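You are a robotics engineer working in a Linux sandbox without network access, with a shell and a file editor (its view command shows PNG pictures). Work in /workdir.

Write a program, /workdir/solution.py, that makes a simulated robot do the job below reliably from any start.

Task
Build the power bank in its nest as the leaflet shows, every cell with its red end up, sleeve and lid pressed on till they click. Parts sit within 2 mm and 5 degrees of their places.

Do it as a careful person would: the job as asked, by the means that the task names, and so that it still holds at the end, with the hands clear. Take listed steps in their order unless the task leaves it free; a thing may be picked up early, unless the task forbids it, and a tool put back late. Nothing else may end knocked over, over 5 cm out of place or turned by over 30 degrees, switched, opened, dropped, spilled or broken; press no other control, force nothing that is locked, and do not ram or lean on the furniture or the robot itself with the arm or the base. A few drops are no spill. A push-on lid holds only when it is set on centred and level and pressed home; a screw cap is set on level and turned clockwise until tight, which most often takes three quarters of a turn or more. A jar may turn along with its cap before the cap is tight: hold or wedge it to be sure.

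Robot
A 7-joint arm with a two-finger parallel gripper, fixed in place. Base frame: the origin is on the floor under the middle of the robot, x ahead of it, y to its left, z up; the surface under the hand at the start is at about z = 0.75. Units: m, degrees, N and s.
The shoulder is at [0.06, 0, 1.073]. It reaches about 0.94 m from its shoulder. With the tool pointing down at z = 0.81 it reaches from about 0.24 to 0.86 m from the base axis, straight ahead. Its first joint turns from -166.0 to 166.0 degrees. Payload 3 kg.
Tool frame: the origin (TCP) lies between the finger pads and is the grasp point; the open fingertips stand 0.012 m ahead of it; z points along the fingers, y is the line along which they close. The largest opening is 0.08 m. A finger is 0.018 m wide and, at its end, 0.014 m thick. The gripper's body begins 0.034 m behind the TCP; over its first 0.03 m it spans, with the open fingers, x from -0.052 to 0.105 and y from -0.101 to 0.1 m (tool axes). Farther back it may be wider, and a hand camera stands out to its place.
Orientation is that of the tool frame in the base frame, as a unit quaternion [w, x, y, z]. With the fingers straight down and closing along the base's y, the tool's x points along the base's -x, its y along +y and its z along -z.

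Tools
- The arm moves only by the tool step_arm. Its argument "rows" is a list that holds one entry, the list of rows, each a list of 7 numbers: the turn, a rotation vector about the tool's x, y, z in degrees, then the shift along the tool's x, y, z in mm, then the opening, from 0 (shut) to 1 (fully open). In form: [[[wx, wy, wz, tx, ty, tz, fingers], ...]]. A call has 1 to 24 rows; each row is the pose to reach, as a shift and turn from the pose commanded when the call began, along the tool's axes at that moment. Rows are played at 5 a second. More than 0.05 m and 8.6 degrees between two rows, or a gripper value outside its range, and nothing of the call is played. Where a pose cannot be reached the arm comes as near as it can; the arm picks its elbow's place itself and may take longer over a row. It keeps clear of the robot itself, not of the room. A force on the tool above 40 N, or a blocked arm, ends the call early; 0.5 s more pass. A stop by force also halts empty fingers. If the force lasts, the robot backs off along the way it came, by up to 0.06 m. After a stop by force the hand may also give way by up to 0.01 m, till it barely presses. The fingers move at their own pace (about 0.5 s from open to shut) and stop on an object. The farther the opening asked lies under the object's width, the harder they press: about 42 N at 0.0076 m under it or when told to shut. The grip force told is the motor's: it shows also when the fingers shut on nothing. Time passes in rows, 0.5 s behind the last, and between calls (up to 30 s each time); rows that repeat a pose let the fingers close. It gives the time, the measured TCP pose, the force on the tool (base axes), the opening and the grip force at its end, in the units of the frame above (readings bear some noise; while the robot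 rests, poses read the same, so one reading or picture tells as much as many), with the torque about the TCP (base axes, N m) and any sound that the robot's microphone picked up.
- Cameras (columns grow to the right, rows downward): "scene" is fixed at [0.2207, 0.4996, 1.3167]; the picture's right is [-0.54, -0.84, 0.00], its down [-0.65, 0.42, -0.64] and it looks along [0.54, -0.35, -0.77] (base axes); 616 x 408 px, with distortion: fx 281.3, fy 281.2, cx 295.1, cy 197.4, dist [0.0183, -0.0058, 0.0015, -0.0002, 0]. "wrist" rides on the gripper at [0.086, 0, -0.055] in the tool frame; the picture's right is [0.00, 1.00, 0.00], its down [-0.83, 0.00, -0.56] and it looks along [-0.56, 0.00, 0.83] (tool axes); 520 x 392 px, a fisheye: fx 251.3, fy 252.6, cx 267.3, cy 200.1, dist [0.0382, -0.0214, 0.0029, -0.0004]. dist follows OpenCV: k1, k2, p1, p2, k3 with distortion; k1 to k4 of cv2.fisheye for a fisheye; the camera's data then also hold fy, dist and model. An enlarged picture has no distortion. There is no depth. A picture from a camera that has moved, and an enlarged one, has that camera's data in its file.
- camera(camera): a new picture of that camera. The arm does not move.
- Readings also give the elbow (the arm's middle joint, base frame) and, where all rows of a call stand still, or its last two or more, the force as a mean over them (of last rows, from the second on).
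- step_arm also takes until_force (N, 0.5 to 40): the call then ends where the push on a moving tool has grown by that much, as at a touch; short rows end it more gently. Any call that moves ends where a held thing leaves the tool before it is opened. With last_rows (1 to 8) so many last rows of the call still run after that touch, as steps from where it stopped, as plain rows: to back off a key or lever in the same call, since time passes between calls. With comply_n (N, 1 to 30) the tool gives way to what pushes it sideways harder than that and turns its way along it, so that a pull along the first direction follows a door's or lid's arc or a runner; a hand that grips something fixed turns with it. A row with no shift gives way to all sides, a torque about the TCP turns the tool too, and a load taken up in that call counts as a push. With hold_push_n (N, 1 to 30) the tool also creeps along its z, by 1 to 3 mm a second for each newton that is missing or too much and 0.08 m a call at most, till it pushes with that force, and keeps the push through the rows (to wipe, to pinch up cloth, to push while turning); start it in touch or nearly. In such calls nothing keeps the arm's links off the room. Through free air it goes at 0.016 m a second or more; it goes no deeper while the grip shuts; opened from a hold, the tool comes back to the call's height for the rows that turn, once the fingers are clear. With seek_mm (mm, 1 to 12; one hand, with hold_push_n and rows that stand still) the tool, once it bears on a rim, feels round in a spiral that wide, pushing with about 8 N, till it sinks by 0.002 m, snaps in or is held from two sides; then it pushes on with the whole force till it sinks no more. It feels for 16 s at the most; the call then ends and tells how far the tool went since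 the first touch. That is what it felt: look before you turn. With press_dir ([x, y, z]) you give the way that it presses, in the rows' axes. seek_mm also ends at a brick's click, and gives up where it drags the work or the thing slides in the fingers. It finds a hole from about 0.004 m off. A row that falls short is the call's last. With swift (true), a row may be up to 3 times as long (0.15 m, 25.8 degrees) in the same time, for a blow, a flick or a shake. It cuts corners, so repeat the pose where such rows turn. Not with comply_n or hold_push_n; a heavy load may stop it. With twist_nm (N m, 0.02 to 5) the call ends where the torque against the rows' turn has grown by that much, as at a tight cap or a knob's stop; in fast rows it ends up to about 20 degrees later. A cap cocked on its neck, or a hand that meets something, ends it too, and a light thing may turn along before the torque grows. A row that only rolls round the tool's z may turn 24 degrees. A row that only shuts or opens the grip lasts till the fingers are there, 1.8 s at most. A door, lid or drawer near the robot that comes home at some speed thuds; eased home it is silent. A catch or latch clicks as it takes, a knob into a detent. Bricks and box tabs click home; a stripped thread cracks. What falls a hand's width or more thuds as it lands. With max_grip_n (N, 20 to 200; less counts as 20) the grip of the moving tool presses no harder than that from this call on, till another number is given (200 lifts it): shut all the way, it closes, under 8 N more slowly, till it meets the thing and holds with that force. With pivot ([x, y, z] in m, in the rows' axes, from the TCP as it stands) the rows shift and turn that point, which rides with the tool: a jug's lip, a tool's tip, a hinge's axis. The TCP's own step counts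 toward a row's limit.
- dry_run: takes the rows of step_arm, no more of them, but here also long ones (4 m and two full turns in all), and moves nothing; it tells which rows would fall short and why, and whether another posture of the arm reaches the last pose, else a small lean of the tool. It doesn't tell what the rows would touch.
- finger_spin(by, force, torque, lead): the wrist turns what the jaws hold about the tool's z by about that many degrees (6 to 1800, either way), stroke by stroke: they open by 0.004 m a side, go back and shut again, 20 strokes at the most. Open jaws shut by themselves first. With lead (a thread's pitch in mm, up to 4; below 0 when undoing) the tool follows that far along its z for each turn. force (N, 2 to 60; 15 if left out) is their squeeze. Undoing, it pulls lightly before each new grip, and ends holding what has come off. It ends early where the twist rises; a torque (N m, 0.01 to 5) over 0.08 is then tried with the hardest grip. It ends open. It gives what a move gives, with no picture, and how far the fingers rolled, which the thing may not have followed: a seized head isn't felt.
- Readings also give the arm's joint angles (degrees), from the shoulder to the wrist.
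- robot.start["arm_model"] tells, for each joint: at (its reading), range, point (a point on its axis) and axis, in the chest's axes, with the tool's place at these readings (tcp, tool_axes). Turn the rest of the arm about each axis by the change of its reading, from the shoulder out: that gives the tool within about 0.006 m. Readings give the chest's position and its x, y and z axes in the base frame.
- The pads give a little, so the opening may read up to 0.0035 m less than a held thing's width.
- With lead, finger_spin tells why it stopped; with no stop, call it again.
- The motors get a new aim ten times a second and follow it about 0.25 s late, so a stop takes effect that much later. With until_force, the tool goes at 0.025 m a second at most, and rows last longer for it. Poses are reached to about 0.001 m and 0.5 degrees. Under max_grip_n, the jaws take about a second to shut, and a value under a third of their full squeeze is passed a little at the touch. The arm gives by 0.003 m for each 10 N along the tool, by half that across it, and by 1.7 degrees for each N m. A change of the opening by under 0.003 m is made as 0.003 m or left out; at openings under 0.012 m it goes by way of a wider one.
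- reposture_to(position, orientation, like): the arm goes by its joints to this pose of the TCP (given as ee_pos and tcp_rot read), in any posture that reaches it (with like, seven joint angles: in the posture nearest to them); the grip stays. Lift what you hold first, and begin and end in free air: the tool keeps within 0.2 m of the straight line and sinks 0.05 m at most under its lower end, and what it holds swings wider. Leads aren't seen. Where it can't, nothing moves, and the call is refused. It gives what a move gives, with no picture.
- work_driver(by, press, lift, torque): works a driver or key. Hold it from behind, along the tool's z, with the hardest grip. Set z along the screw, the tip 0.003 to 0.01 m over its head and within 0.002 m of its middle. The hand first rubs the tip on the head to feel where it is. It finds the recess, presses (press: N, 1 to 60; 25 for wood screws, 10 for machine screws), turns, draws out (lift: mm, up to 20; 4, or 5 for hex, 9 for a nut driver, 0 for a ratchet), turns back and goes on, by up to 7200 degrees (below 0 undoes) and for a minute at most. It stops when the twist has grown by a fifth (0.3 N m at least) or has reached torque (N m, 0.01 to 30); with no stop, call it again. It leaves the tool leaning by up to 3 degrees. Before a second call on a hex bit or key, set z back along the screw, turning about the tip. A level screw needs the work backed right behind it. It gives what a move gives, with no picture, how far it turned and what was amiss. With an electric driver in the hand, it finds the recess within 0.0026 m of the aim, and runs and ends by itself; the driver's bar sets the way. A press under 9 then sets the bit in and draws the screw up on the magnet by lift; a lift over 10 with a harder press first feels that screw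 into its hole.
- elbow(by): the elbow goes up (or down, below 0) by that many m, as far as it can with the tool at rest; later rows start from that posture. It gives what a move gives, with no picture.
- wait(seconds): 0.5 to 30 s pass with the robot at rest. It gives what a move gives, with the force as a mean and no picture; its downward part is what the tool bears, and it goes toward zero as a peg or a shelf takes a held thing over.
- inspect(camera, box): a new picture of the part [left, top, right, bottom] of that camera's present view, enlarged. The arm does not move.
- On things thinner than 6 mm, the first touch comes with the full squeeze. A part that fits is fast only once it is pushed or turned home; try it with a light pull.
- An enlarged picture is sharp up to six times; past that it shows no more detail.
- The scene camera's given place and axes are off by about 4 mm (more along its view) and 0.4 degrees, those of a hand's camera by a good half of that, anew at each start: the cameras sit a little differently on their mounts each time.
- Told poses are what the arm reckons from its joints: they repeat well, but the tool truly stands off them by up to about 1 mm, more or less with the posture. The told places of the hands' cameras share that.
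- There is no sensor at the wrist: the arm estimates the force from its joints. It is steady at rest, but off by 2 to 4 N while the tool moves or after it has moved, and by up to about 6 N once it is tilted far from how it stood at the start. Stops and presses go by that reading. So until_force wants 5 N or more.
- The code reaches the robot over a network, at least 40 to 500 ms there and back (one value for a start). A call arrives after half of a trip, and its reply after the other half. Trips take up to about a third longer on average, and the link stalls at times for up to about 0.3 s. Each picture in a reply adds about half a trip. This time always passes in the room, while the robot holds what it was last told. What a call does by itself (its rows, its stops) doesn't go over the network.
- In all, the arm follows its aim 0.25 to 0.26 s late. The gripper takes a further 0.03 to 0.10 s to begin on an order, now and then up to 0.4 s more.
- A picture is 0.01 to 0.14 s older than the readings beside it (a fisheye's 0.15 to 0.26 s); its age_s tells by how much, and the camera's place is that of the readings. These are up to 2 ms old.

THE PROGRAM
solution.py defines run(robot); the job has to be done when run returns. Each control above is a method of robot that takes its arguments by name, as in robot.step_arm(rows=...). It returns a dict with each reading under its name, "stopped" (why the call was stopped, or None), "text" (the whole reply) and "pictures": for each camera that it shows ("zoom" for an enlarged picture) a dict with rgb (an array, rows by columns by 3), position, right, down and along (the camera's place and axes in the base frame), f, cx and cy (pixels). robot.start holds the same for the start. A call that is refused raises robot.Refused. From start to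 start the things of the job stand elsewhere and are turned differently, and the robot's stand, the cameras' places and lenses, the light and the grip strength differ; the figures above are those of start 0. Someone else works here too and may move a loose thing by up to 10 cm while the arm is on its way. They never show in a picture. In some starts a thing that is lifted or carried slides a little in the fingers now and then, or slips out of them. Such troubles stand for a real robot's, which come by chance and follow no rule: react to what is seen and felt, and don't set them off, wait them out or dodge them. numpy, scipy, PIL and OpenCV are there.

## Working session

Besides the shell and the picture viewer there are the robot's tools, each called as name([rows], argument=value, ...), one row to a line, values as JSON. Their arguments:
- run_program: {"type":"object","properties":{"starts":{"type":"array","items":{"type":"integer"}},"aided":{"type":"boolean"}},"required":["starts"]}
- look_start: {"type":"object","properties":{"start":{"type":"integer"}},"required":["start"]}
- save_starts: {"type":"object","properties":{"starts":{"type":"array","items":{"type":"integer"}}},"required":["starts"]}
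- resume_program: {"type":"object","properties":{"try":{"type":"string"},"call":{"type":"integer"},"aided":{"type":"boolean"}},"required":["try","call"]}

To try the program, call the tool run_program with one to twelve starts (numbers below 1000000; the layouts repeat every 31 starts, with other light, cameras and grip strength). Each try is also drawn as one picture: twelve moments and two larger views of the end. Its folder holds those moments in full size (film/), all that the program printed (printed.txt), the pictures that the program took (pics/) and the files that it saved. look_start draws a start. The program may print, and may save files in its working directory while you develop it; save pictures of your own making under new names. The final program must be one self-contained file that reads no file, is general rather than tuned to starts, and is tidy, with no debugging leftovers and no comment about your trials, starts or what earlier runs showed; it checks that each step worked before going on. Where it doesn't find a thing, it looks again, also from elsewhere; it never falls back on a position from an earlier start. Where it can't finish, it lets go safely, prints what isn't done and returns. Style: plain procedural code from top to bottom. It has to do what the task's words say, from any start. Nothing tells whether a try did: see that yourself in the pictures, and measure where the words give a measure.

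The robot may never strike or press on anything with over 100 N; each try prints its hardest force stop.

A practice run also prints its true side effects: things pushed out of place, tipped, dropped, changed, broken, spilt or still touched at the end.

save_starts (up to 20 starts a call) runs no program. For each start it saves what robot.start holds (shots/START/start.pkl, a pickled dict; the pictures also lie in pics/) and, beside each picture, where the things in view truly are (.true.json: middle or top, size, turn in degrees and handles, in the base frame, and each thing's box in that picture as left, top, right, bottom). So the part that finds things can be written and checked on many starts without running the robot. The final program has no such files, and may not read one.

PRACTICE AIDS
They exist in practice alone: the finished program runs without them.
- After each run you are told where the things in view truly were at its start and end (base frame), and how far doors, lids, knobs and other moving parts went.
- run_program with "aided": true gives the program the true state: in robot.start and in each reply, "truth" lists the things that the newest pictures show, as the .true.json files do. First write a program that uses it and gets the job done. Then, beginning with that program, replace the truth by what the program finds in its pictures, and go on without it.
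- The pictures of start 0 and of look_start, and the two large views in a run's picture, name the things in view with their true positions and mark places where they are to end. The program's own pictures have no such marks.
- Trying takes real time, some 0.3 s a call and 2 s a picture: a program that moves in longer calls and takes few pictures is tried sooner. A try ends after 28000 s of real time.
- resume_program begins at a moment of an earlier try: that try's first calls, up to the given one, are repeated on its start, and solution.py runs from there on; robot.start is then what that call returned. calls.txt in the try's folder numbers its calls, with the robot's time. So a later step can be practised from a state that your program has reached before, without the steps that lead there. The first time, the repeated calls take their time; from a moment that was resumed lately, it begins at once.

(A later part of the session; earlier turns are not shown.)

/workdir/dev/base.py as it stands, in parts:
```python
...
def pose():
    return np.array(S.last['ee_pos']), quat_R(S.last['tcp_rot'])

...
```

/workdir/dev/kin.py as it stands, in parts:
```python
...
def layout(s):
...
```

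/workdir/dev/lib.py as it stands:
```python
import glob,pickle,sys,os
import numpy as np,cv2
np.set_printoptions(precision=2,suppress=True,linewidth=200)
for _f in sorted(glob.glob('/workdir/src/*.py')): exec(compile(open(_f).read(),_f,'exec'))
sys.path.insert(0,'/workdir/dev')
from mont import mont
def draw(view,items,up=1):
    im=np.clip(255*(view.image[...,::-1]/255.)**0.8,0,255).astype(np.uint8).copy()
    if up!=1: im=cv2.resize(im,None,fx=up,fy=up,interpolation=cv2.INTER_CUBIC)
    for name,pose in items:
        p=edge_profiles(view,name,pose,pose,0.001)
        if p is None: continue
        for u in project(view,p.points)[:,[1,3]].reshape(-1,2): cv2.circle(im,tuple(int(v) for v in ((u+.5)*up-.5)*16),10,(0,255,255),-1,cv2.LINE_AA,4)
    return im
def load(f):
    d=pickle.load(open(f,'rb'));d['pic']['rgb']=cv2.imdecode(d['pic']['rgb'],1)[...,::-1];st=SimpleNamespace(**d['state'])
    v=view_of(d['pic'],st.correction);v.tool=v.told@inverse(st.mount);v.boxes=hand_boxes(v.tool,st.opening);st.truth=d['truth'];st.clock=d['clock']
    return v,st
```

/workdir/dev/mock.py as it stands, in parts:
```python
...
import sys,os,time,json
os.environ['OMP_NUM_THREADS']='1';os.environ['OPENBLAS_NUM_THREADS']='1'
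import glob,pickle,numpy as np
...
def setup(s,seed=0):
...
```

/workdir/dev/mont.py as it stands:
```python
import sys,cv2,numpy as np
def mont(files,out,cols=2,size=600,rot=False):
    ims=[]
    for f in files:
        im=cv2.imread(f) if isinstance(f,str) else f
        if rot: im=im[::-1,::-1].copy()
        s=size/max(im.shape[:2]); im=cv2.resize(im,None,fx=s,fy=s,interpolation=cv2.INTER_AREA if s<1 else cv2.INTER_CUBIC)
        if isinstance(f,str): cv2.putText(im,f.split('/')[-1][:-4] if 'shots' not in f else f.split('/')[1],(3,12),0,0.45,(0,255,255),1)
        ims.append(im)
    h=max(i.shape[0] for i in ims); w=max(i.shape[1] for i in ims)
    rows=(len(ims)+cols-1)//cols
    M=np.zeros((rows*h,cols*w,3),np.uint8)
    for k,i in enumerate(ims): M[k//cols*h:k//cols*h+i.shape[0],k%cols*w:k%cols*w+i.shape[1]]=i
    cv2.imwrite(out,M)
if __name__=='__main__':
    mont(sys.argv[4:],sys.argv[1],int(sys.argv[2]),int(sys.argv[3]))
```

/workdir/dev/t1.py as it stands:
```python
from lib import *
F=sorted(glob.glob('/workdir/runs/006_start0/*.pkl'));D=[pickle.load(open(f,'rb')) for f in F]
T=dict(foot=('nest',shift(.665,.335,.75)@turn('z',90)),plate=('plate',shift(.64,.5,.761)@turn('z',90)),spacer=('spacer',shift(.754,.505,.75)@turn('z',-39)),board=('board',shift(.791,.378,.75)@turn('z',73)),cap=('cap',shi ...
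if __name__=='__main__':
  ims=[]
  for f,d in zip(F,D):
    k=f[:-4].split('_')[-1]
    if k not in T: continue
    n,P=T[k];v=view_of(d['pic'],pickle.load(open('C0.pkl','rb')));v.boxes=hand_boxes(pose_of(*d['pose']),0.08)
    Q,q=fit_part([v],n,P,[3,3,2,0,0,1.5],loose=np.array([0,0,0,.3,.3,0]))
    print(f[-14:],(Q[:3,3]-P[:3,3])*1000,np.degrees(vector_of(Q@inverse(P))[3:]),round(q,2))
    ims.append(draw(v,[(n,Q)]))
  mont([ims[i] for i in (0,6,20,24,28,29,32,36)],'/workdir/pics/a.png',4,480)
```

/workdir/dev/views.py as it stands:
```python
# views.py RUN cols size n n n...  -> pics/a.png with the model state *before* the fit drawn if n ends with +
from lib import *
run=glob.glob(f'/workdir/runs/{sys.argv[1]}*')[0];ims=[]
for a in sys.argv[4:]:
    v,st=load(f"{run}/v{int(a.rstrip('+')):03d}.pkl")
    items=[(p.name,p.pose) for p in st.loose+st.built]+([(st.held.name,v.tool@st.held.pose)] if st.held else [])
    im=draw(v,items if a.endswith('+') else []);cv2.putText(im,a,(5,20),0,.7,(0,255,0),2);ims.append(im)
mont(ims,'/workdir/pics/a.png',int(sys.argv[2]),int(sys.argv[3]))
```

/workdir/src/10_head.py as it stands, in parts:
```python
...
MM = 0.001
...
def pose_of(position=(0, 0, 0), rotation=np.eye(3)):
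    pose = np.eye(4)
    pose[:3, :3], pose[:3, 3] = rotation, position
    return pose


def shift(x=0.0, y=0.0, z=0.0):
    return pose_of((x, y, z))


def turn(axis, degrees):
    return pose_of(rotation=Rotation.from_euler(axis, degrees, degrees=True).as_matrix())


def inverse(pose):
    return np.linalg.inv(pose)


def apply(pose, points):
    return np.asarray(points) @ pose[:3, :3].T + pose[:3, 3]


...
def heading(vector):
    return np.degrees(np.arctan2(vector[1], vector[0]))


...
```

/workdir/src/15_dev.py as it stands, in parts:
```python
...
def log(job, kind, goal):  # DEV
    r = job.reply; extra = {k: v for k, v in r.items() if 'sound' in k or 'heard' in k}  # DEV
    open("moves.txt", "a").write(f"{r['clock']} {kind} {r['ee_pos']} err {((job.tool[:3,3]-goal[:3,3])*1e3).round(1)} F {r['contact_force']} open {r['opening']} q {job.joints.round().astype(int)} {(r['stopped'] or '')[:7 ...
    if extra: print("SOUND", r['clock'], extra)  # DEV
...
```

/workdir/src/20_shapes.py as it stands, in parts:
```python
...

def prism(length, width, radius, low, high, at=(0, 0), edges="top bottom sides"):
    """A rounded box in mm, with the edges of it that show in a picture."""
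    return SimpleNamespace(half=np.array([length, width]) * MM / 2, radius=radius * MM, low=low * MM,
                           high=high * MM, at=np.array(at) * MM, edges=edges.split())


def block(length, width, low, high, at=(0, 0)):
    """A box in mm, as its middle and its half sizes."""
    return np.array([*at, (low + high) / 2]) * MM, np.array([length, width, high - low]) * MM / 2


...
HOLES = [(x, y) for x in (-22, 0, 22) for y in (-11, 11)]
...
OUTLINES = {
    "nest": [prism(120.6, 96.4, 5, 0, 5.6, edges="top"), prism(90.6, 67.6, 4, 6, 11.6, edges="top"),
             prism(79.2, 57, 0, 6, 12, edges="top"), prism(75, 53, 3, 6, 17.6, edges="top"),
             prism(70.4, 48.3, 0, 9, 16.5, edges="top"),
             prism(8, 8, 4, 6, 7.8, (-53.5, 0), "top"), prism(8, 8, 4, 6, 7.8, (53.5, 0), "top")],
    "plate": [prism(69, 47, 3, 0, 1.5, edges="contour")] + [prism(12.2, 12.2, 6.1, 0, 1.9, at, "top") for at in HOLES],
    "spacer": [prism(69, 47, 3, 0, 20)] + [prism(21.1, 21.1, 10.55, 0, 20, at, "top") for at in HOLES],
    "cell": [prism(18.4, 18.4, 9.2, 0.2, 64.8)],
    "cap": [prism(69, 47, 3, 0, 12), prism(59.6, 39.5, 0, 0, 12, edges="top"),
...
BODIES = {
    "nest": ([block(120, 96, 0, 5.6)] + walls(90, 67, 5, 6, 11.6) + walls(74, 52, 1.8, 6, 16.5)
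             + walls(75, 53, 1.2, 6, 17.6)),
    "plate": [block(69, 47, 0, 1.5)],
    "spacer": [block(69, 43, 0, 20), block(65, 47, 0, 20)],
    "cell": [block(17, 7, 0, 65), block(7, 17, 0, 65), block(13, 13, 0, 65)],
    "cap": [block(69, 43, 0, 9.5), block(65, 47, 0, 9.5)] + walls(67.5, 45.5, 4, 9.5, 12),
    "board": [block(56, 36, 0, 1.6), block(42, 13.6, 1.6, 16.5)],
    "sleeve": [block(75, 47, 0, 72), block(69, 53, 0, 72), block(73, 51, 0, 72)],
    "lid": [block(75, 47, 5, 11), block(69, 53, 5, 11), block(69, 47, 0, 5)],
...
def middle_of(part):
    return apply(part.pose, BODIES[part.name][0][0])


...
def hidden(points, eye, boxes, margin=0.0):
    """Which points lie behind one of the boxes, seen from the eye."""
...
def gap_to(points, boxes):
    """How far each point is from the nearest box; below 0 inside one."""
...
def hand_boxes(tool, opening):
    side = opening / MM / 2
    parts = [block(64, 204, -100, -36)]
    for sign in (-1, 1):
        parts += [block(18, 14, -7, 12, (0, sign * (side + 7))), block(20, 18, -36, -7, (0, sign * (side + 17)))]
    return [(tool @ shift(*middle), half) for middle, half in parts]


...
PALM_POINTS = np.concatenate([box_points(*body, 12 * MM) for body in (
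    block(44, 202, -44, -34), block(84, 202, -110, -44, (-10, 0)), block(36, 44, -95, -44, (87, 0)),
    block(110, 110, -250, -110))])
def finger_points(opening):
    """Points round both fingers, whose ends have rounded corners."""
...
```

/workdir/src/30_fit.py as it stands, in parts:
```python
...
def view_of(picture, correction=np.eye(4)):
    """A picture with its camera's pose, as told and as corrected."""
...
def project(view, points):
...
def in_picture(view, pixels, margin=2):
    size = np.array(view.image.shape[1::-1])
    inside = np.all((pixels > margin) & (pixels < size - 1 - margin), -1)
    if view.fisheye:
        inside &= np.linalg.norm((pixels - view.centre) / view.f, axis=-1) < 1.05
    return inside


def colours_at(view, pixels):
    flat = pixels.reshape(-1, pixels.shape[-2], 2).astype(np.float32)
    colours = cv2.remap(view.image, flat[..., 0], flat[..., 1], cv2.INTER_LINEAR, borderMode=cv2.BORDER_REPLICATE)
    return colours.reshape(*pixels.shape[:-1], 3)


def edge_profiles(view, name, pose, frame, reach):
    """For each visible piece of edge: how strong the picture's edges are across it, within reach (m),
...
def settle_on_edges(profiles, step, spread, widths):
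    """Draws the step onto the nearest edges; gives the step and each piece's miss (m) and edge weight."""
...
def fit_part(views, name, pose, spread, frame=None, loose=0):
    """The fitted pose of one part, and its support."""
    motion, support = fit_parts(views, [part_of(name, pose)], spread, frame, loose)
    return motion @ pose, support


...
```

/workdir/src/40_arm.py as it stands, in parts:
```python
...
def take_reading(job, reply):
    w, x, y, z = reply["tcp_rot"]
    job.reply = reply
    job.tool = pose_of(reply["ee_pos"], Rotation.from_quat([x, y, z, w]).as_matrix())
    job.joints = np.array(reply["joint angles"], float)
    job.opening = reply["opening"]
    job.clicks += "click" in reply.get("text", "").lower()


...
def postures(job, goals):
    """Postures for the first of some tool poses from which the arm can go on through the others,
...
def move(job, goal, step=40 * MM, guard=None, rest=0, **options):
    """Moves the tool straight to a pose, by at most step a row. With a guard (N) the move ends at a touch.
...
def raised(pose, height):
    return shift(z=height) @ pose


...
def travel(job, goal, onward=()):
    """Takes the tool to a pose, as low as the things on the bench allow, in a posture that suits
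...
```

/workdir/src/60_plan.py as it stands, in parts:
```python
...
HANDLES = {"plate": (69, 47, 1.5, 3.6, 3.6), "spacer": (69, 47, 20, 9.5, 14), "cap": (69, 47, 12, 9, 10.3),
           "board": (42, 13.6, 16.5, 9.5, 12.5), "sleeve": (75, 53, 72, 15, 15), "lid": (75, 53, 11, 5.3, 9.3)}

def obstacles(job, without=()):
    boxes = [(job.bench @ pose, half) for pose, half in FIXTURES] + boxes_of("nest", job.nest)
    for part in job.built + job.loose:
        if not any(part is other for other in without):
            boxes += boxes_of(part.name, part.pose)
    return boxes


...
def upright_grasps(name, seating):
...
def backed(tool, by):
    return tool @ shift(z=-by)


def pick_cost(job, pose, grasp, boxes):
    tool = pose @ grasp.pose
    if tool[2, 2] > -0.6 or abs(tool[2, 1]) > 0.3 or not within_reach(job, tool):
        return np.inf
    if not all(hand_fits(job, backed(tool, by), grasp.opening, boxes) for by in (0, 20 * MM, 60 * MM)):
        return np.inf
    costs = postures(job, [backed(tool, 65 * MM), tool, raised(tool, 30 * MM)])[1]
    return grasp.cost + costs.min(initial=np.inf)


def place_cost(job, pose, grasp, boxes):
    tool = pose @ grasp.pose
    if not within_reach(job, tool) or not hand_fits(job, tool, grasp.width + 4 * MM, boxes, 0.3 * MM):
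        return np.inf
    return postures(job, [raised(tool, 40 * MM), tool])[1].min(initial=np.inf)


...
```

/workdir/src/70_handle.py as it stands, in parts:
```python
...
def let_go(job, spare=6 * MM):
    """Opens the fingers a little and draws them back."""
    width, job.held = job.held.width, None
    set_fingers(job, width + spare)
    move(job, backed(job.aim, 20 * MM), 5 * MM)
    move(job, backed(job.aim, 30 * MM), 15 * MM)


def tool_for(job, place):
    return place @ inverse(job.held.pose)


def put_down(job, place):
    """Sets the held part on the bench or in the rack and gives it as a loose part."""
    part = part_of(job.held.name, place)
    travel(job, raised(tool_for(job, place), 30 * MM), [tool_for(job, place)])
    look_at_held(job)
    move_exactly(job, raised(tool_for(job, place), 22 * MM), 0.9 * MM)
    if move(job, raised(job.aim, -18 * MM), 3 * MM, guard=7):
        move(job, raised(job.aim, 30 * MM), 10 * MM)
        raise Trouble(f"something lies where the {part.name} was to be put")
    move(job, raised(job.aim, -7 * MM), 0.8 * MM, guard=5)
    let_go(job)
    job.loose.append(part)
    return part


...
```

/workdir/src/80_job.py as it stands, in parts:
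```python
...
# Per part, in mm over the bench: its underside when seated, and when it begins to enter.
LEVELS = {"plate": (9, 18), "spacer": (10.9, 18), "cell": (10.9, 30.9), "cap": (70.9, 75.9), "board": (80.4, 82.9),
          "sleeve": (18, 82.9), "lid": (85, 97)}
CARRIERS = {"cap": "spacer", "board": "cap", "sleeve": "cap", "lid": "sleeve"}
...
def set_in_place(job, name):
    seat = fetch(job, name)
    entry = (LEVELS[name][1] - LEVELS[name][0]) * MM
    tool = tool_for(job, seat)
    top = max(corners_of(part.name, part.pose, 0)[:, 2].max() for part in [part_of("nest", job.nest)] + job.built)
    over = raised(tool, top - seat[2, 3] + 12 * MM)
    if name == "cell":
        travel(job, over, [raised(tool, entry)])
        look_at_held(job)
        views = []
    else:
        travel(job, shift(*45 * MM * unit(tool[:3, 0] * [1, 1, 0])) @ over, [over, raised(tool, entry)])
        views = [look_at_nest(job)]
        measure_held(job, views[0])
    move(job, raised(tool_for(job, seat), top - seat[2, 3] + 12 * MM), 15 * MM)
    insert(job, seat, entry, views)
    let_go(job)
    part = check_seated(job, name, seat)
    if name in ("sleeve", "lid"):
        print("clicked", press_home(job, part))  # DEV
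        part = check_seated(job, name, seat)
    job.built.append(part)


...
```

View /workdir/pics/a.png

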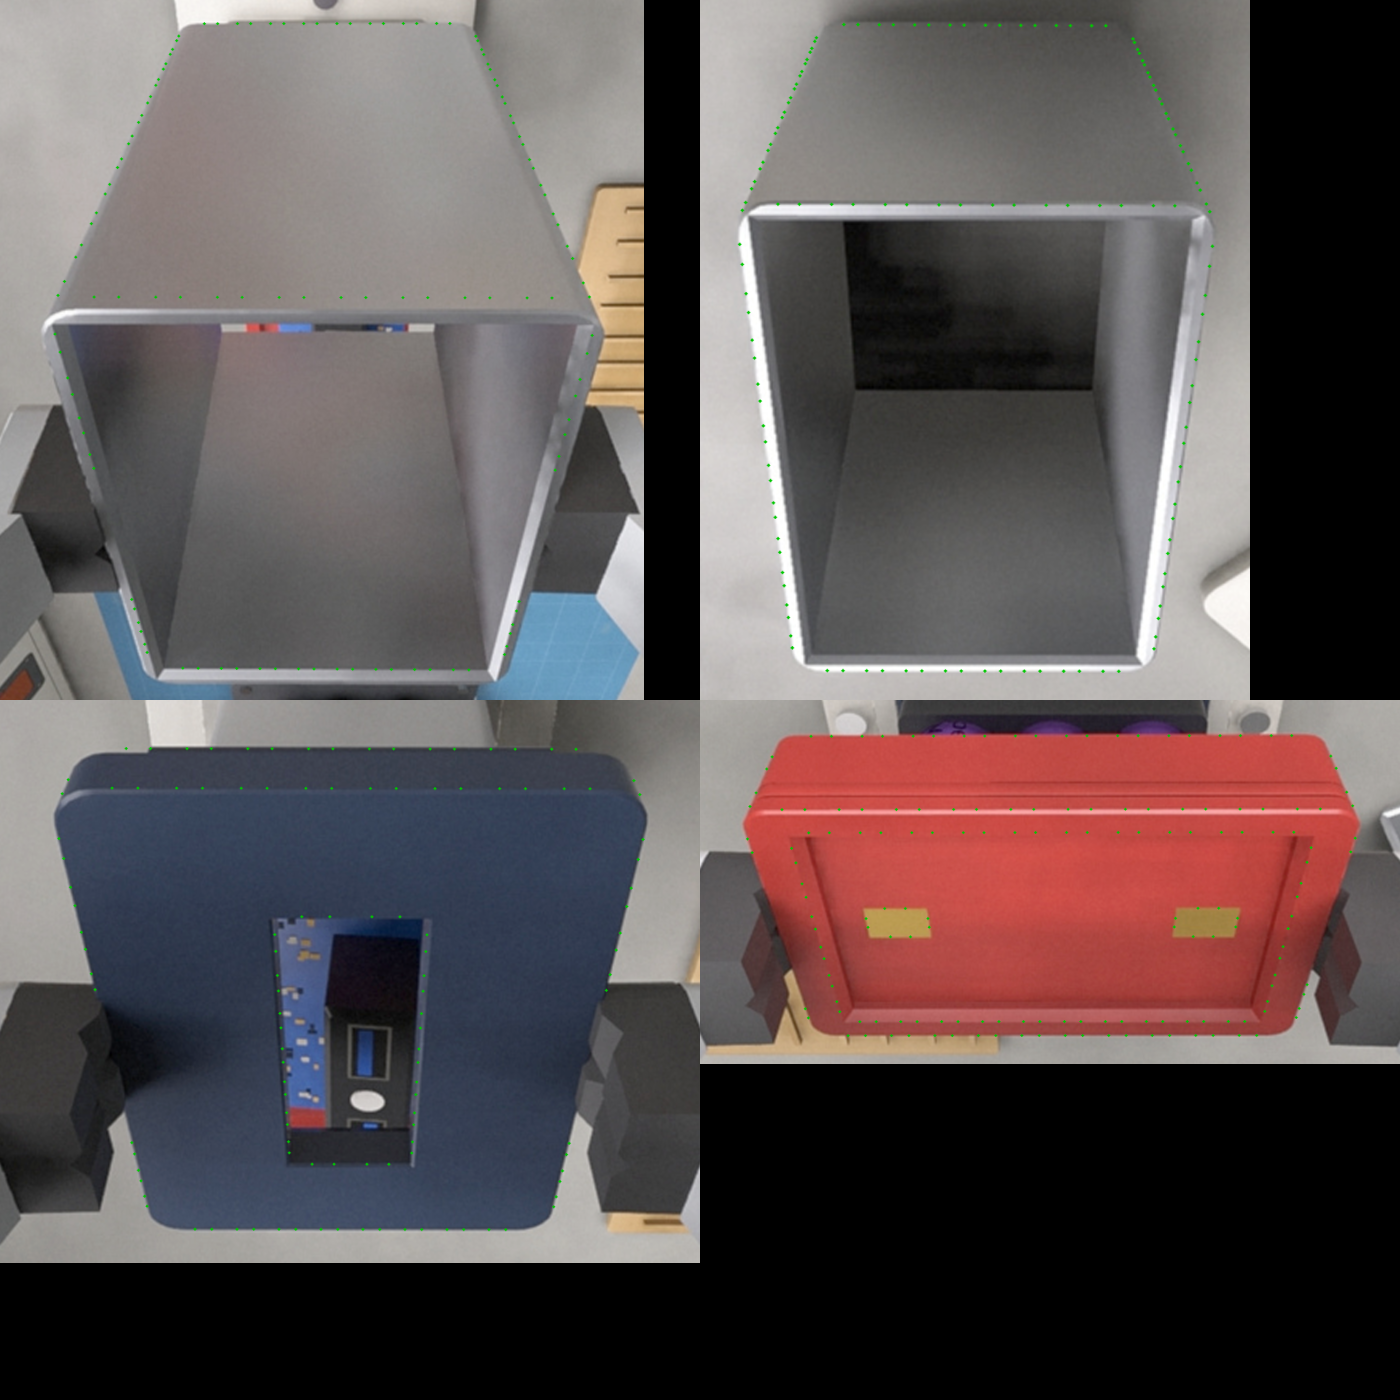

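```bash
cd /workdir; python - <<'E'
def sub(f,a,b,n=1):
    s=open(f).read(); assert a in s,(f,a); open(f,'w').write(s.replace(a,b) if n==0 else s.replace(a,b,n))
f='src/20_shapes.py'
sub(f,'''    "board": [block(56, 36, 0, 1.6), block(42, 13.6, 1.6, 16.5)],
    "sleeve": [block(75, 47, 0, 72), block(69, 53, 0, 72), block(73, 51, 0, 72)],''',
'''    "board": [block(56, 36, 0, 1.6), block(42, 14, 1.6, 15.6), block(40, 12, 15.6, 16.6)],
    "sleeve": ([block(72.6, 50.6, 1.4, 70.6)] + [block(68, 1.2, 0, 72, (0, y)) for y in (-25.9, 25.9)]
               + [block(1.2, 46, 0, 72, (x, 0)) for x in (-36.9, 36.9)]),''')
E
cd dev; cat > dims.py <<'E'
import os
os.environ['OMP_NUM_THREADS']='1';os.environ['OPENBLAS_NUM_THREADS']='1'
from lib import *
import t1,re
MODELS={
'board':(dict(L=56,W=36,t=1.6,l=42,w=14,h1=15.6,c=1,h2=16.6,d=5.3,h3=17),lambda L,W,t,l,w,h1,c,h2,d,h3:[prism(L,W,1.5,0,t,edges='contour'),prism(l,w,0.3,t,h1),prism(l-2*c,w-2*c,0,0,h2,edges='top'),prism(d,d,d/2,0,h3,edges='top')]),
'sleeve':(dict(L=75,W=53,r=3.5,e=0.2,l=70.4,w=48.4,c=1),lambda L,W,r,e,l,w,c:[prism(L,W,r,e,72-e),prism(l,w,0,c,72-c,edges='top bottom')]),
'lid':(dict(L=75,W=53,r=4,lo=5.1,hi=11,l=44,w=16),lambda L,W,r,lo,hi,l,w:[prism(L,W,r,lo,hi),prism(l,w,0,0,11,edges='top')]),
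'cap':(dict(L=69,W=47,r=3,lo=0,hi=12,l=59.6,w=39.5,z=9.8),lambda L,W,r,lo,hi,l,w,z:[prism(L,W,r,lo,hi),prism(l,w,0,0,12,edges='top'),prism(8,6,0,0,z,(-20,0),'top'),prism(8,6,0,0,z,(20,0),'top')]),
'spacer':(dict(L=69,W=47,r=3,lo=0,hi=20,d=21.1),lambda L,W,r,lo,hi,d:[prism(L,W,r,lo,hi)]+[prism(d,d,d/2,0,20,at,'top') for at in HOLES]),
'cell':(dict(d=18.4,lo=.2,hi=64.8),lambda d,lo,hi:[prism(d,d,d/2,lo,hi)]),
}
def data(name):
    out=[]
    for f,d in zip(t1.F,t1.D):
        k=f[:-4].split('_')[-1]
        if k in t1.T and t1.T[k][0]==name:
            v=view_of(d['pic'],pickle.load(open('C0.pkl','rb')));v.boxes=hand_boxes(pose_of(*d['pose']),0.08);out.append((v,raised(t1.T[k][1],.0006),[1.5,1.5,.5,0,0,1.2],None))
    for run in ('008','007'):
        n=None;cnt=0
        for l in open(f'/workdir/runs/{run}_start0/printed.txt'):
            if l.startswith('  view'): n=int(l.split()[1])
            if run=='007' and n and n>52: break
            m=re.match(r'  fit (held )?(\w+) ',l)
            if m and m[2]==name and cnt<12:
                v,st=load(f'/workdir/runs/{run}_start0/v{n:03d}.pkl')
                if m[1]:
                    if (run,n) in (('008',70),): continue
                    P=v.tool@st.held.pose
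                    if (run,n)==('008',79): continue
                    if (run,n)==('008',78): P=raised(P,.0022)
                    out.append((v,P,[1.2,.7,1.2,.2,.3,.2],v.tool))
                else:
                    c=np.array(eval(l[l.index('['):l.index(']')+1]));ps=[p for p in st.loose if p.name==name]
                    if not ps or (run=='007' and n in (42,43)): continue
                    p=min(ps,key=lambda p:np.linalg.norm(p.pose[:3,3]-c))
                    if np.linalg.norm(p.pose[:3,3]-c)>.01: continue
                    out.append((v,raised(p.pose,.0005),[2,2,.6,0,0,1.2],None))
                cnt+=1
    return out
def score(name,D):
    tot=0
    for v,P,sp,fr in D:
        fr=pose_of(apply(P,BODIES[name][0][0])) if fr is None else fr
        pr=edge_profiles(v,name,P,fr,1.5*MM)
        if pr is None: continue
        st,miss,w,_=settle_on_edges([pr],np.zeros(6),np.array(sp)*([MM]*3+[np.pi/180]*3),np.array([.5,.4,.3])*MM)
        tot+=np.mean(np.minimum(1,w/.4)*np.exp(-.5*(miss/max(.15*MM,.4/pr.scale))**2))
    return tot/len(D)
for name in sys.argv[1:]:
    p,fn=MODELS[name];D0=data(name)
    for rnd in range(3):
        OUTLINES[name]=fn(**p);F=[fit_part([v],name,P,sp,fr) for v,P,sp,fr in D0];D=[(v,f[0],sp,fr) for (v,P,sp,fr),f in zip(D0,F)]
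        best=score(name,D)
        if rnd==0: print(name,len(D),'start',round(best,3))
        for k in p:
            for dlt in (.6,-.6,.3,-.3,.15,-.15):
                q={**p,k:round(p[k]+dlt,2)};OUTLINES[name]=fn(**q);s=score(name,D)
                if s>best+.001: best,p=s,q
    print(name,round(best,3),p,np.round([f[1] for f in F],2),flush=True)
E
(python dims.py board sleeve spacer > d1.txt 2>&1 &) ; python dims.py lid cap cell; sleep 20; cat d1.txt
```

```text
lid 7 start 0.767
lid 0.813 {'L': 74.85, 'W': 53, 'r': 4.0, 'lo': 5.55, 'hi': 11, 'l': 43.1, 'w': 16} [0.97 0.97 0.98 0.91 1.   1.   0.98]
cap 7 start 0.754
cap 0.866 {'L': 69.15, 'W': 47.15, 'r': 3.15, 'lo': -0.6, 'hi': 11.7, 'l': 59.3, 'w': 39.2, 'z': 9.05} [1.   0.96 1.   0.99 1.   0.95 0.94]
cell 28 start 0.748
cell 0.752 {'d': 18.4, 'lo': 0.2, 'hi': 64.5} [1.   0.97 0.97 0.9  0.97 1.   0.97 0.96 1.   0.91 1.   0.97 0.96 0.78 1.   1.   0.9  0.92 1.   0.97 1.   1.   1.   0.97 1.   0.79 0.87 0.92]
board 7 start 0.717
board 0.855 {'L': 55.7, 'W': 36, 't': 1.0, 'l': 41.85, 'w': 14, 'h1': 15.6, 'c': 1, 'h2': 16.6, 'd': 5.3, 'h3': 17} [1.   1.   0.99 0.94 0.94 1.   1.  ]
sleeve 18 start 0.637
sleeve 0.781 {'L': 75.0, 'W': 53.0, 'r': 3.65, 'e': 0.05, 'l': 70.25, 'w': 48.1, 'c': 1.15} [0.97 0.96 0.97 0.89 0.95 0.95 0.96 1.   0.93 0.92 0.93 0.96 0.94 0.85 0.84 1.   0.96 0.95]
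spacer 16 start 0.827
spacer 0.829 {'L': 69, 'W': 47, 'r': 3, 'lo': -0.15, 'hi': 20, 'd': 21.1} [0.99 0.99 0.96 0.98 0.99 0.9  0.96 0.94 0.92 0.99 0.98 0.95 0.95 0.95 0.94 0.93]
```

```bash
cd /workdir; python - <<'E'
def sub(f,a,b,n=1):
    s=open(f).read(); assert a in s,(f,a); open(f,'w').write(s.replace(a,b) if n==0 else s.replace(a,b,n))
f='src/20_shapes.py'
s=open(f).read()
a=s.index('    "cell": [prism(18.4');b=s.index('}\nBODIES')
s=s[:a]+'''    "cell": [prism(18.4, 18.4, 9.2, 0.2, 64.7)],
    "cap": [prism(69.1, 47.1, 3, 0, 12.2), prism(59.3, 39.2, 0, 0, 12.2, edges="top"),
            prism(8, 6, 0, 0, 9.6, (-20, 0), "top"), prism(8, 6, 0, 0, 9.6, (20, 0), "top")],
    "board": [prism(55.8, 36, 1.5, 0, 1.2, edges="contour"), prism(41.9, 14, 0.3, 1.2, 15.6),
              prism(39.9, 12, 0, 0, 16.6, edges="top"), prism(5.3, 5.3, 2.65, 0, 17, edges="top")],
    "sleeve": [prism(75, 53, 3.7, 0, 72), prism(70.3, 48.2, 0, 1.1, 70.9, edges="top bottom")],
    "lid": [prism(74.9, 53, 4, 5.5, 11), prism(43.2, 16, 0, 0, 11, edges="top")],
'''+s[b:]
open(f,'w').write(s)
sub(f,'[block(56, 36, 0, 1.6), block(42, 14, 1.6, 15.6)','[block(56, 36, 0, 1.2), block(42, 14, 1.2, 15.6)')
sub('src/60_plan.py','"board": (42, 13.6, 16.5, 9.5, 12.5)','"board": (42, 14, 16.6, 9.5, 12.5)')
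sub('src/60_plan.py','''    return postures(job, [raised(tool, 40 * MM), tool])[1].min(initial=np.inf)''','''    return postures(job, [raised(tool, 70 * MM), tool, withdrawn(tool)])[1].min(initial=np.inf)''')
sub('src/60_plan.py','''def pick_cost(''','''def withdrawn(tool):
    return raised(backed(tool, 20 * MM), 30 * MM)


def pick_cost(''')
sub('src/70_handle.py','''    move(job, backed(job.aim, 20 * MM), 5 * MM)
    move(job, backed(job.aim, 30 * MM), 15 * MM)''','''    away = withdrawn(job.aim)
    move(job, backed(job.aim, 20 * MM), 5 * MM)
    move(job, away, 15 * MM)''')
sub('src/70_handle.py','''30 * MM), [tool_for(job, place)])''','''30 * MM), [tool_for(job, place), withdrawn(tool_for(job, place))])''')
sub('src/80_job.py','travel(job, over, [raised(tool, entry)])','travel(job, over, [raised(tool, 14 * MM), withdrawn(raised(tool, 14 * MM))])')
sub('src/80_job.py','''"cap": (70.9, 75.9), "board": (80.4, 82.9),
          "sleeve": (18, 82.9), "lid": (85, 97)}''','''"cap": (68, 75.9), "board": (77.6, 80.2),
          "sleeve": (19, 80.2), "lid": (85.5, 94.6)}''')
sub('src/40_arm.py','''"click" in reply.get("text", "").lower()''','''any(word in str(reply.get("heard")) for word in ("snap", "click"))''')
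E
cd dev; cat > t5.py <<'E'
from mock import *
job=setup(5)
job.loose=[p for p in job.loose if p.name not in('cell','plate','spacer')]
for p in job.loose: print(p.name,(inverse(job.bench)@p.pose)[:3,3].round(3),heading(p.pose[:3,0])-heading(p.pose[:3,3]-job.shoulder),heading(p.pose[:3,3]-job.shoulder))
cap=[p for p in job.loose if p.name=='cap'][0];boxes=obstacles(job,[cap])
for g in upright_grasps('cap',False):
    t=cap.pose@g.pose
    w=np.linalg.norm(apply(t,[0,0,-.207])-job.shoulder)
    if w<.81: print(round(g.cost,1),g.width,round(w,3),round(np.linalg.norm(apply(backed(t,.065),[0,0,-.207])-job.shoulder),3),[round(gap_to(apply(t,P),boxes).min()*1e3,1) for P in (finger_points(g.opening),PALM_POINTS)],np.argmin([gap_to(apply(t,PALM_POINTS),[b]).min() for b in boxes]),pick_cost(job,cap.pose,g,boxes))
print(job.arm['range'])
E
python t5.py;  (nohup python mock.py 1 3 6 7 9 11 12 13 14 15 > mock.txt 2>&1 &) ; (nohup python mock.py  16 17 18 19 20 21 26 27 29 30 > mock2.txt 2>&1 &)
```

```text
cap [0.12 0.09 0.  ] 77.49492259802798 21.505077401972017
board [-0.172 -0.02  -0.   ] 16.026464937370076 21.973535062629924
sleeve [-0.051 -0.178  0.026] -27.018221903870735 5.018221903870734
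lid [ 0.119 -0.012 -0.   ] 133.85200469151016 15.14799530848983
6.3 0.069 0.804 0.771 [np.float64(1.9), np.float64(25.5)] 29 inf
7.0 0.069 0.798 0.764 [np.float64(1.9), np.float64(25.0)] 8 inf
6.6 0.069 0.789 0.747 [np.float64(1.8), np.float64(15.0)] 29 inf
7.3 0.069 0.782 0.741 [np.float64(1.8), np.float64(18.0)] 7 11.711165466740662
8.0 0.069 0.776 0.734 [np.float64(1.8), np.float64(16.5)] 8 9.005316348489723
7.4 0.069 0.796 0.755 [np.float64(1.8), np.float64(13.1)] 29 inf
7.8 0.069 0.768 0.718 [np.float64(1.7), np.float64(8.3)] 29 11.30069002817853
8.4 0.069 0.762 0.712 [np.float64(1.7), np.float64(7.2)] 7 10.424335781020957
9.1 0.069 0.755 0.705 [np.float64(1.7), np.float64(7.1)] 7 10.714866686398615
8.6 0.069 0.776 0.726 [np.float64(1.7), np.float64(2.6)] 29 inf
[[-164.0, 164.0], [-99.0, 99.0], [-164.0, 164.0], [6.0, 174.0], [-164.0, 164.0], [-33.0, 179.0], [-209.0, 119.0]]
```

```bash
cd /workdir/dev; python views.py 008 2 700 1 67; sleep 200; cat mock.txt mock2.txt
```

```text
1 35s pla>12^4 spa>0^3 cel cel>0^12 cel cel>12^9 cel cel>12^19 cel cel>12^19 cel cel>12^19 cel~1 cel>12^19 cap>0^9 FAIL board: there is no way to take the board
3 53s pla>12^4 spa~7 spa>0^3 cel cel>0^12 cel cel>6^9 cel cel>12^19 cel~2 cel>11^19 cel cel>12^19 cel>11^19 cap>0^9 sle boa>0^9 sle>0^11 lid>1^11
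6 43s pla>12^4 spa>0^3 cel cel>0^12 cel cel>6^9 cel cel>12^19 cel cel>12^19 cel cel>12^19 cel cel>12^19 cap>0^9 boa>0^9 sle sle>0^11 lid>0^11
7 45s pla>12^4 spa>0^3 cel cel>0^12 cel cel>0^9 cel cel>12^15 cel cel>12^15 cel cel>12^19 cel>12^15 cap>0^9 boa~4>0^9 sle sle sle>0^11 lid>1^11
16 44s pla>12^4 spa>0^3 cel cel>0^12 cel cel>6^9 cel cel>12^19 cel cel>11^19 cel cel>12^19 cel cel>12^19 cap>0^9 boa>0^9 sle sle>0^11 lid>1^11
17 48s pla>12^4 spa>0^7 cel cel>0^12 cel cel>6^9 cel cel>12^15 cel cel>12^19 cel cel>12^19 cel>12^19 cap>0^9 boa>0^9 sle sle>0^11 lid>1^11
18 45s pla>12^4 spa~2>0^3 cel cel>0^12 cel cel>8^15 cel cel>12^9 cel cel>8^19 cel cel>12^9 cel cel>8^19 cap>0^9 boa>0^9 sle sle>0^11 lid>1^11
19 43s pla>12^4 spa~1>0^3 cel cel>0^12 cel cel>6^9 cel cel>12^19 cel cel>11^19 cel cel>12^19 cel cel>12^19 cap>0^9 boa~1>0^9 sle sle>0^11 lid>0^11
```

View /workdir/pics/a.png

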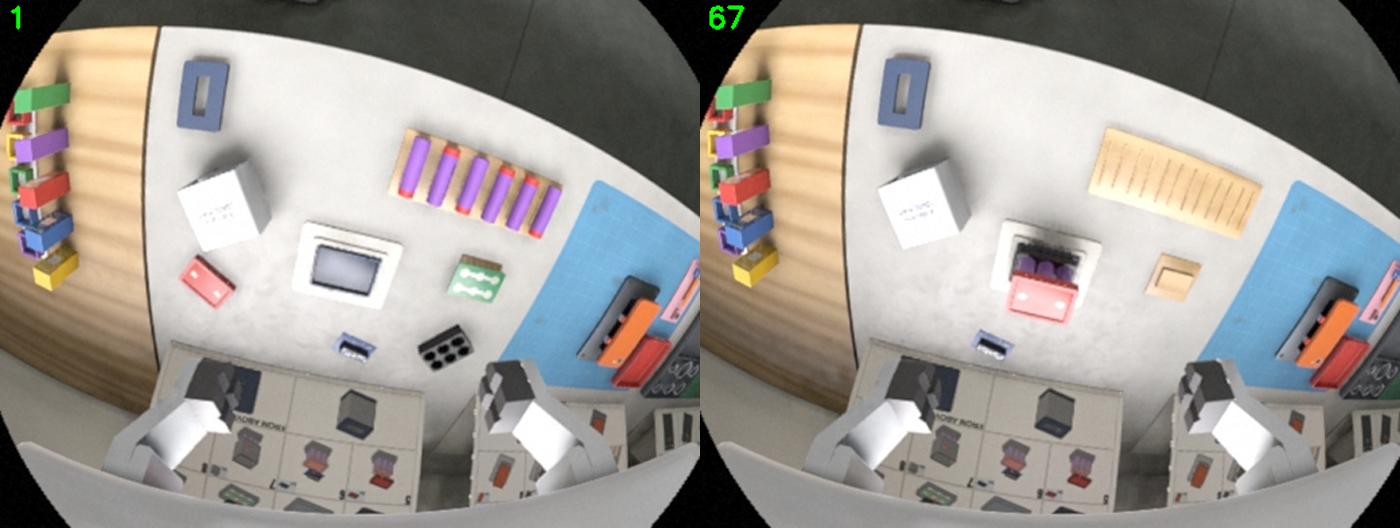

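```bash
cd /workdir/dev; ls ../runs/003_start0/pics ../runs/004_start0/pics ../runs/005_start0/pics | head -70 | tr '\n' ' '; ls ../pics; cat > t6.py <<'E'
from lib import *
ims=[]
for r,n in (('008',73),('008',75),('008',76)):
    v,st=load(f'/workdir/runs/{r}_start0/v{n:03d}.pkl');ims.append(draw(v,[]))
from kin import layout
for s in (1,2,3,4,5,6,8,9,10):
    st=pickle.load(open(f'/workdir/shots/{s}/start.pkl','rb'));v=view_of(st['pictures']['wrist']);t=layout(s)['sleeve']
    P=shift(*t['centre'])@turn('z',t['yaw'])@turn('x',90)@shift(z=-.036)
    g=np.stack(np.meshgrid(np.linspace(-.045,.045,260),[.0265],np.linspace(.081,-.009,260),indexing='ij'),-1)[:,0].transpose(1,0,2)
    im=colours_at(v,project(v,apply(P,g)))[:,::-1];ims.append(np.clip(im[...,::-1],0,255).astype(np.uint8).copy())
mont(ims,'/workdir/pics/a.png',4,360)
E
python t6.py
```

```text
../runs/003_start0/pics: 001_zoom.png 002_zoom.png 006_zoom.png a.png
b.png
c.pngls: cannot access '../runs/004_start0/pics': No such file or directory
ls: cannot access '../runs/005_start0/pics': No such file or directory
```

View /workdir/pics/a.png

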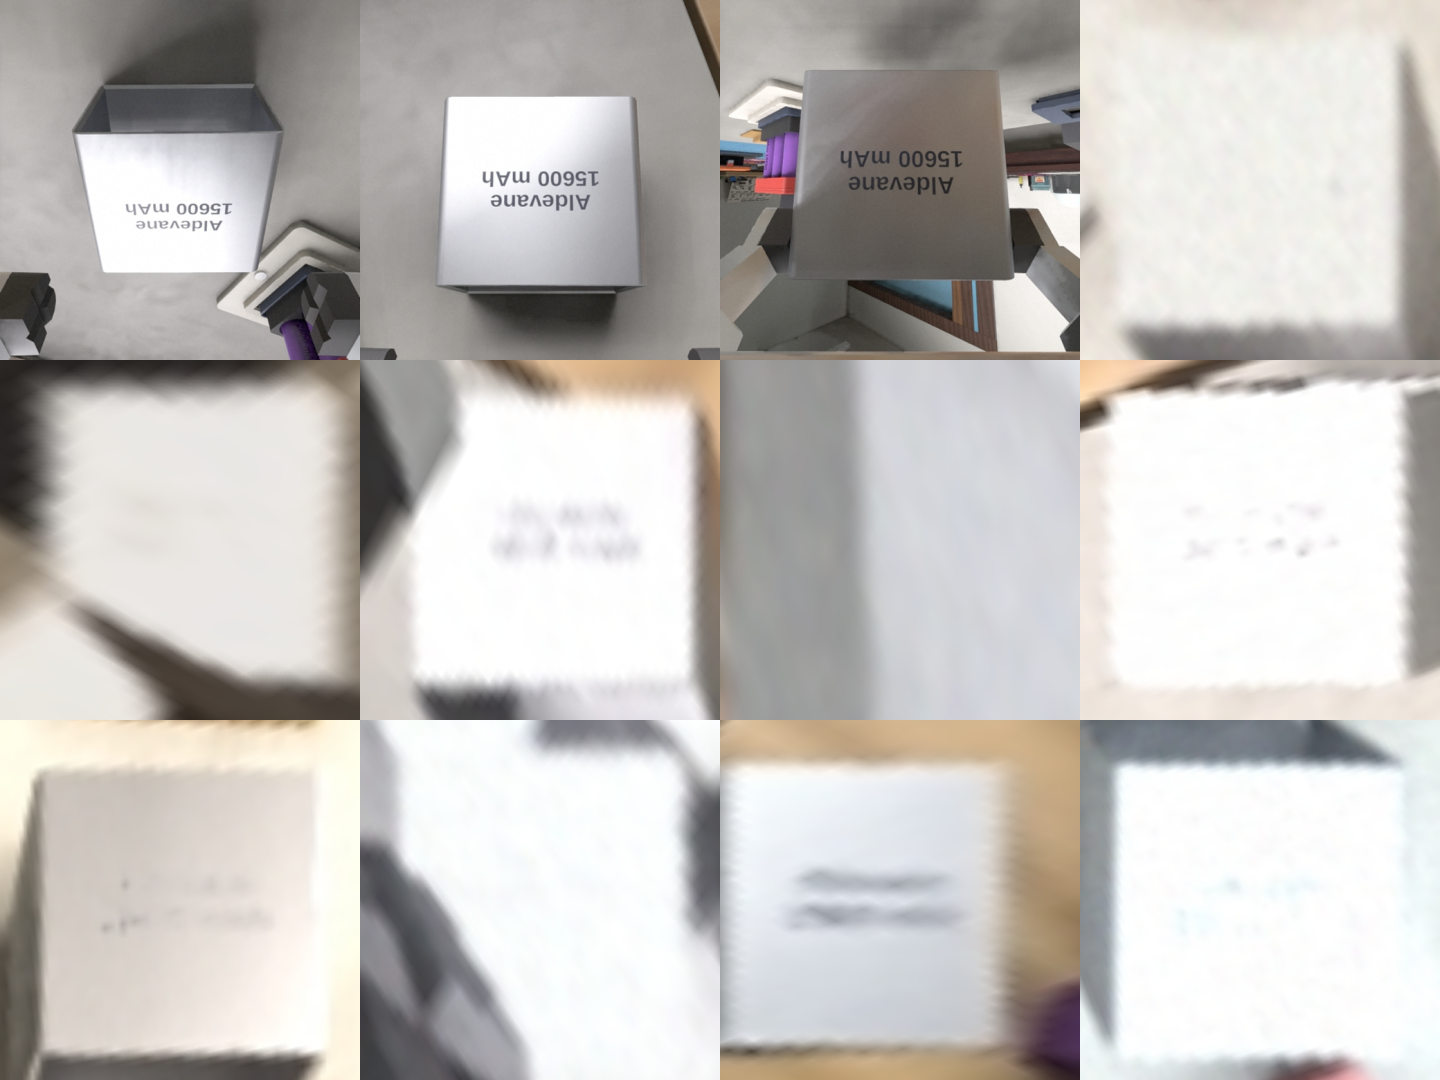

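```bash
cd /workdir/dev; cat mock.txt mock2.txt | grep -c .; grep "FAIL\|SHORT" mock.txt mock2.txt; cat > t7.py <<'E'
from lib import *
from kin import layout
from mock import setup
R={}
for s in range(31):
    job=setup(s);st=pickle.load(open(f'/workdir/shots/{s}/start.pkl','rb'))
    v=view_of(st['pictures']['wrist']);v.boxes=hand_boxes(job.tool,.08)
    def col(pts):
        px=project(v,pts);ok=in_picture(v,px)&~hidden(pts,v.pose[:3,3],v.boxes)
        return np.median(colours_at(v,px)[ok],0) if ok.mean()>.5 else None
    g=lambda a,b,z:np.array([[x,y,z] for x in np.linspace(-a,a,7) for y in np.linspace(-b,b,7)])
    w=col(apply(job.bench,g(.17,.24,0)))
    if w is None: continue
    R.setdefault('white',[]).append([w.mean(),*np.log(w[[0,2]]/w[1])])
    S=[(p.name,apply(p.pose,g(.025,.016,{'plate':.0015,'spacer':.02,'cap':.012,'board':.001,'lid':.011}[p.name]))) for p in job.loose if p.name not in('cell','sleeve')]
    S+=[('cell',middle_of(p)+g(.003,.003,.008)) for p in job.loose if p.name=='cell'][:2]+[('foot',apply(job.nest,g(.025,.016,.01))),('bluemat',apply(job.bench@shift(-.1,.34),g(.03,.02,0))),('wood',apply(job.bench@shift(-.1,-.33),g(.03,.02,0)))]
    for n,pts in S:
        c=col(pts)
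        if c is not None: l=np.log((c+8)/(w+8));R.setdefault(n,[]).append([l.mean(),l[0]-l[1],l[2]-l[1]])
for n,a in R.items(): print(n,len(a),'light/ r-g / b-g',np.percentile(a,[0,10,50,90,100],axis=0).T.round(2).tolist())
E
python t7.py
```

```text
12
mock.txt:1 35s pla>12^4 spa>0^3 cel cel>0^12 cel cel>12^9 cel cel>12^19 cel cel>12^19 cel cel>12^19 cel~1 cel>12^19 cap>0^9 FAIL board: there is no way to take the board
white 31 light/ r-g / b-g [[137.83, 154.07, 198.88, 241.88, 250.19], [-0.02, 0.0, 0.04, 0.1, 0.15], [-0.16, -0.07, -0.03, 0.01, 0.03]]
spacer 29 light/ r-g / b-g [[-2.2, -1.63, -1.28, -0.96, -0.62], [-0.18, -0.06, -0.02, 0.01, 0.1], [-0.05, -0.02, 0.03, 0.06, 0.09]]
cap 24 light/ r-g / b-g [[-0.72, -0.38, -0.18, -0.03, 0.06], [0.21, 0.28, 0.4, 0.61, 0.9], [-0.09, -0.06, -0.01, 0.02, 0.02]]
lid 27 light/ r-g / b-g [[-0.73, -0.55, -0.32, -0.13, -0.1], [-0.2, -0.13, -0.07, -0.05, 0.01], [0.05, 0.08, 0.13, 0.22, 0.24]]
plate 31 light/ r-g / b-g [[-0.44, -0.32, 0.01, 0.21, 0.37], [-0.39, -0.33, -0.16, -0.06, 0.0], [-0.25, -0.2, -0.05, 0.01, 0.06]]
cell 62 light/ r-g / b-g [[-0.38, -0.29, -0.0, 0.23, 0.39], [-0.04, 0.0, 0.25, 0.35, 0.4], [0.02, 0.11, 0.33, 0.56, 0.72]]
foot 30 light/ r-g / b-g [[-0.38, -0.34, -0.24, -0.16, -0.1], [-0.12, -0.1, -0.05, -0.03, 0.02], [0.06, 0.07, 0.1, 0.14, 0.19]]
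wood 31 light/ r-g / b-g [[-0.12, -0.11, -0.03, 0.13, 0.24], [-0.05, -0.03, 0.11, 0.14, 0.16], [-0.31, -0.29, -0.22, -0.13, 0.05]]
board 27 light/ r-g / b-g [[-0.94, -0.59, -0.44, -0.2, -0.04], [-0.22, -0.15, -0.1, -0.05, -0.01], [0.03, 0.05, 0.18, 0.31, 0.43]]
bluemat 23 light/ r-g / b-g [[-1.09, -0.32, -0.28, -0.09, -0.04], [-0.52, -0.49, -0.46, -0.38, -0.28], [0.05, 0.1, 0.23, 0.25, 0.3]]
```

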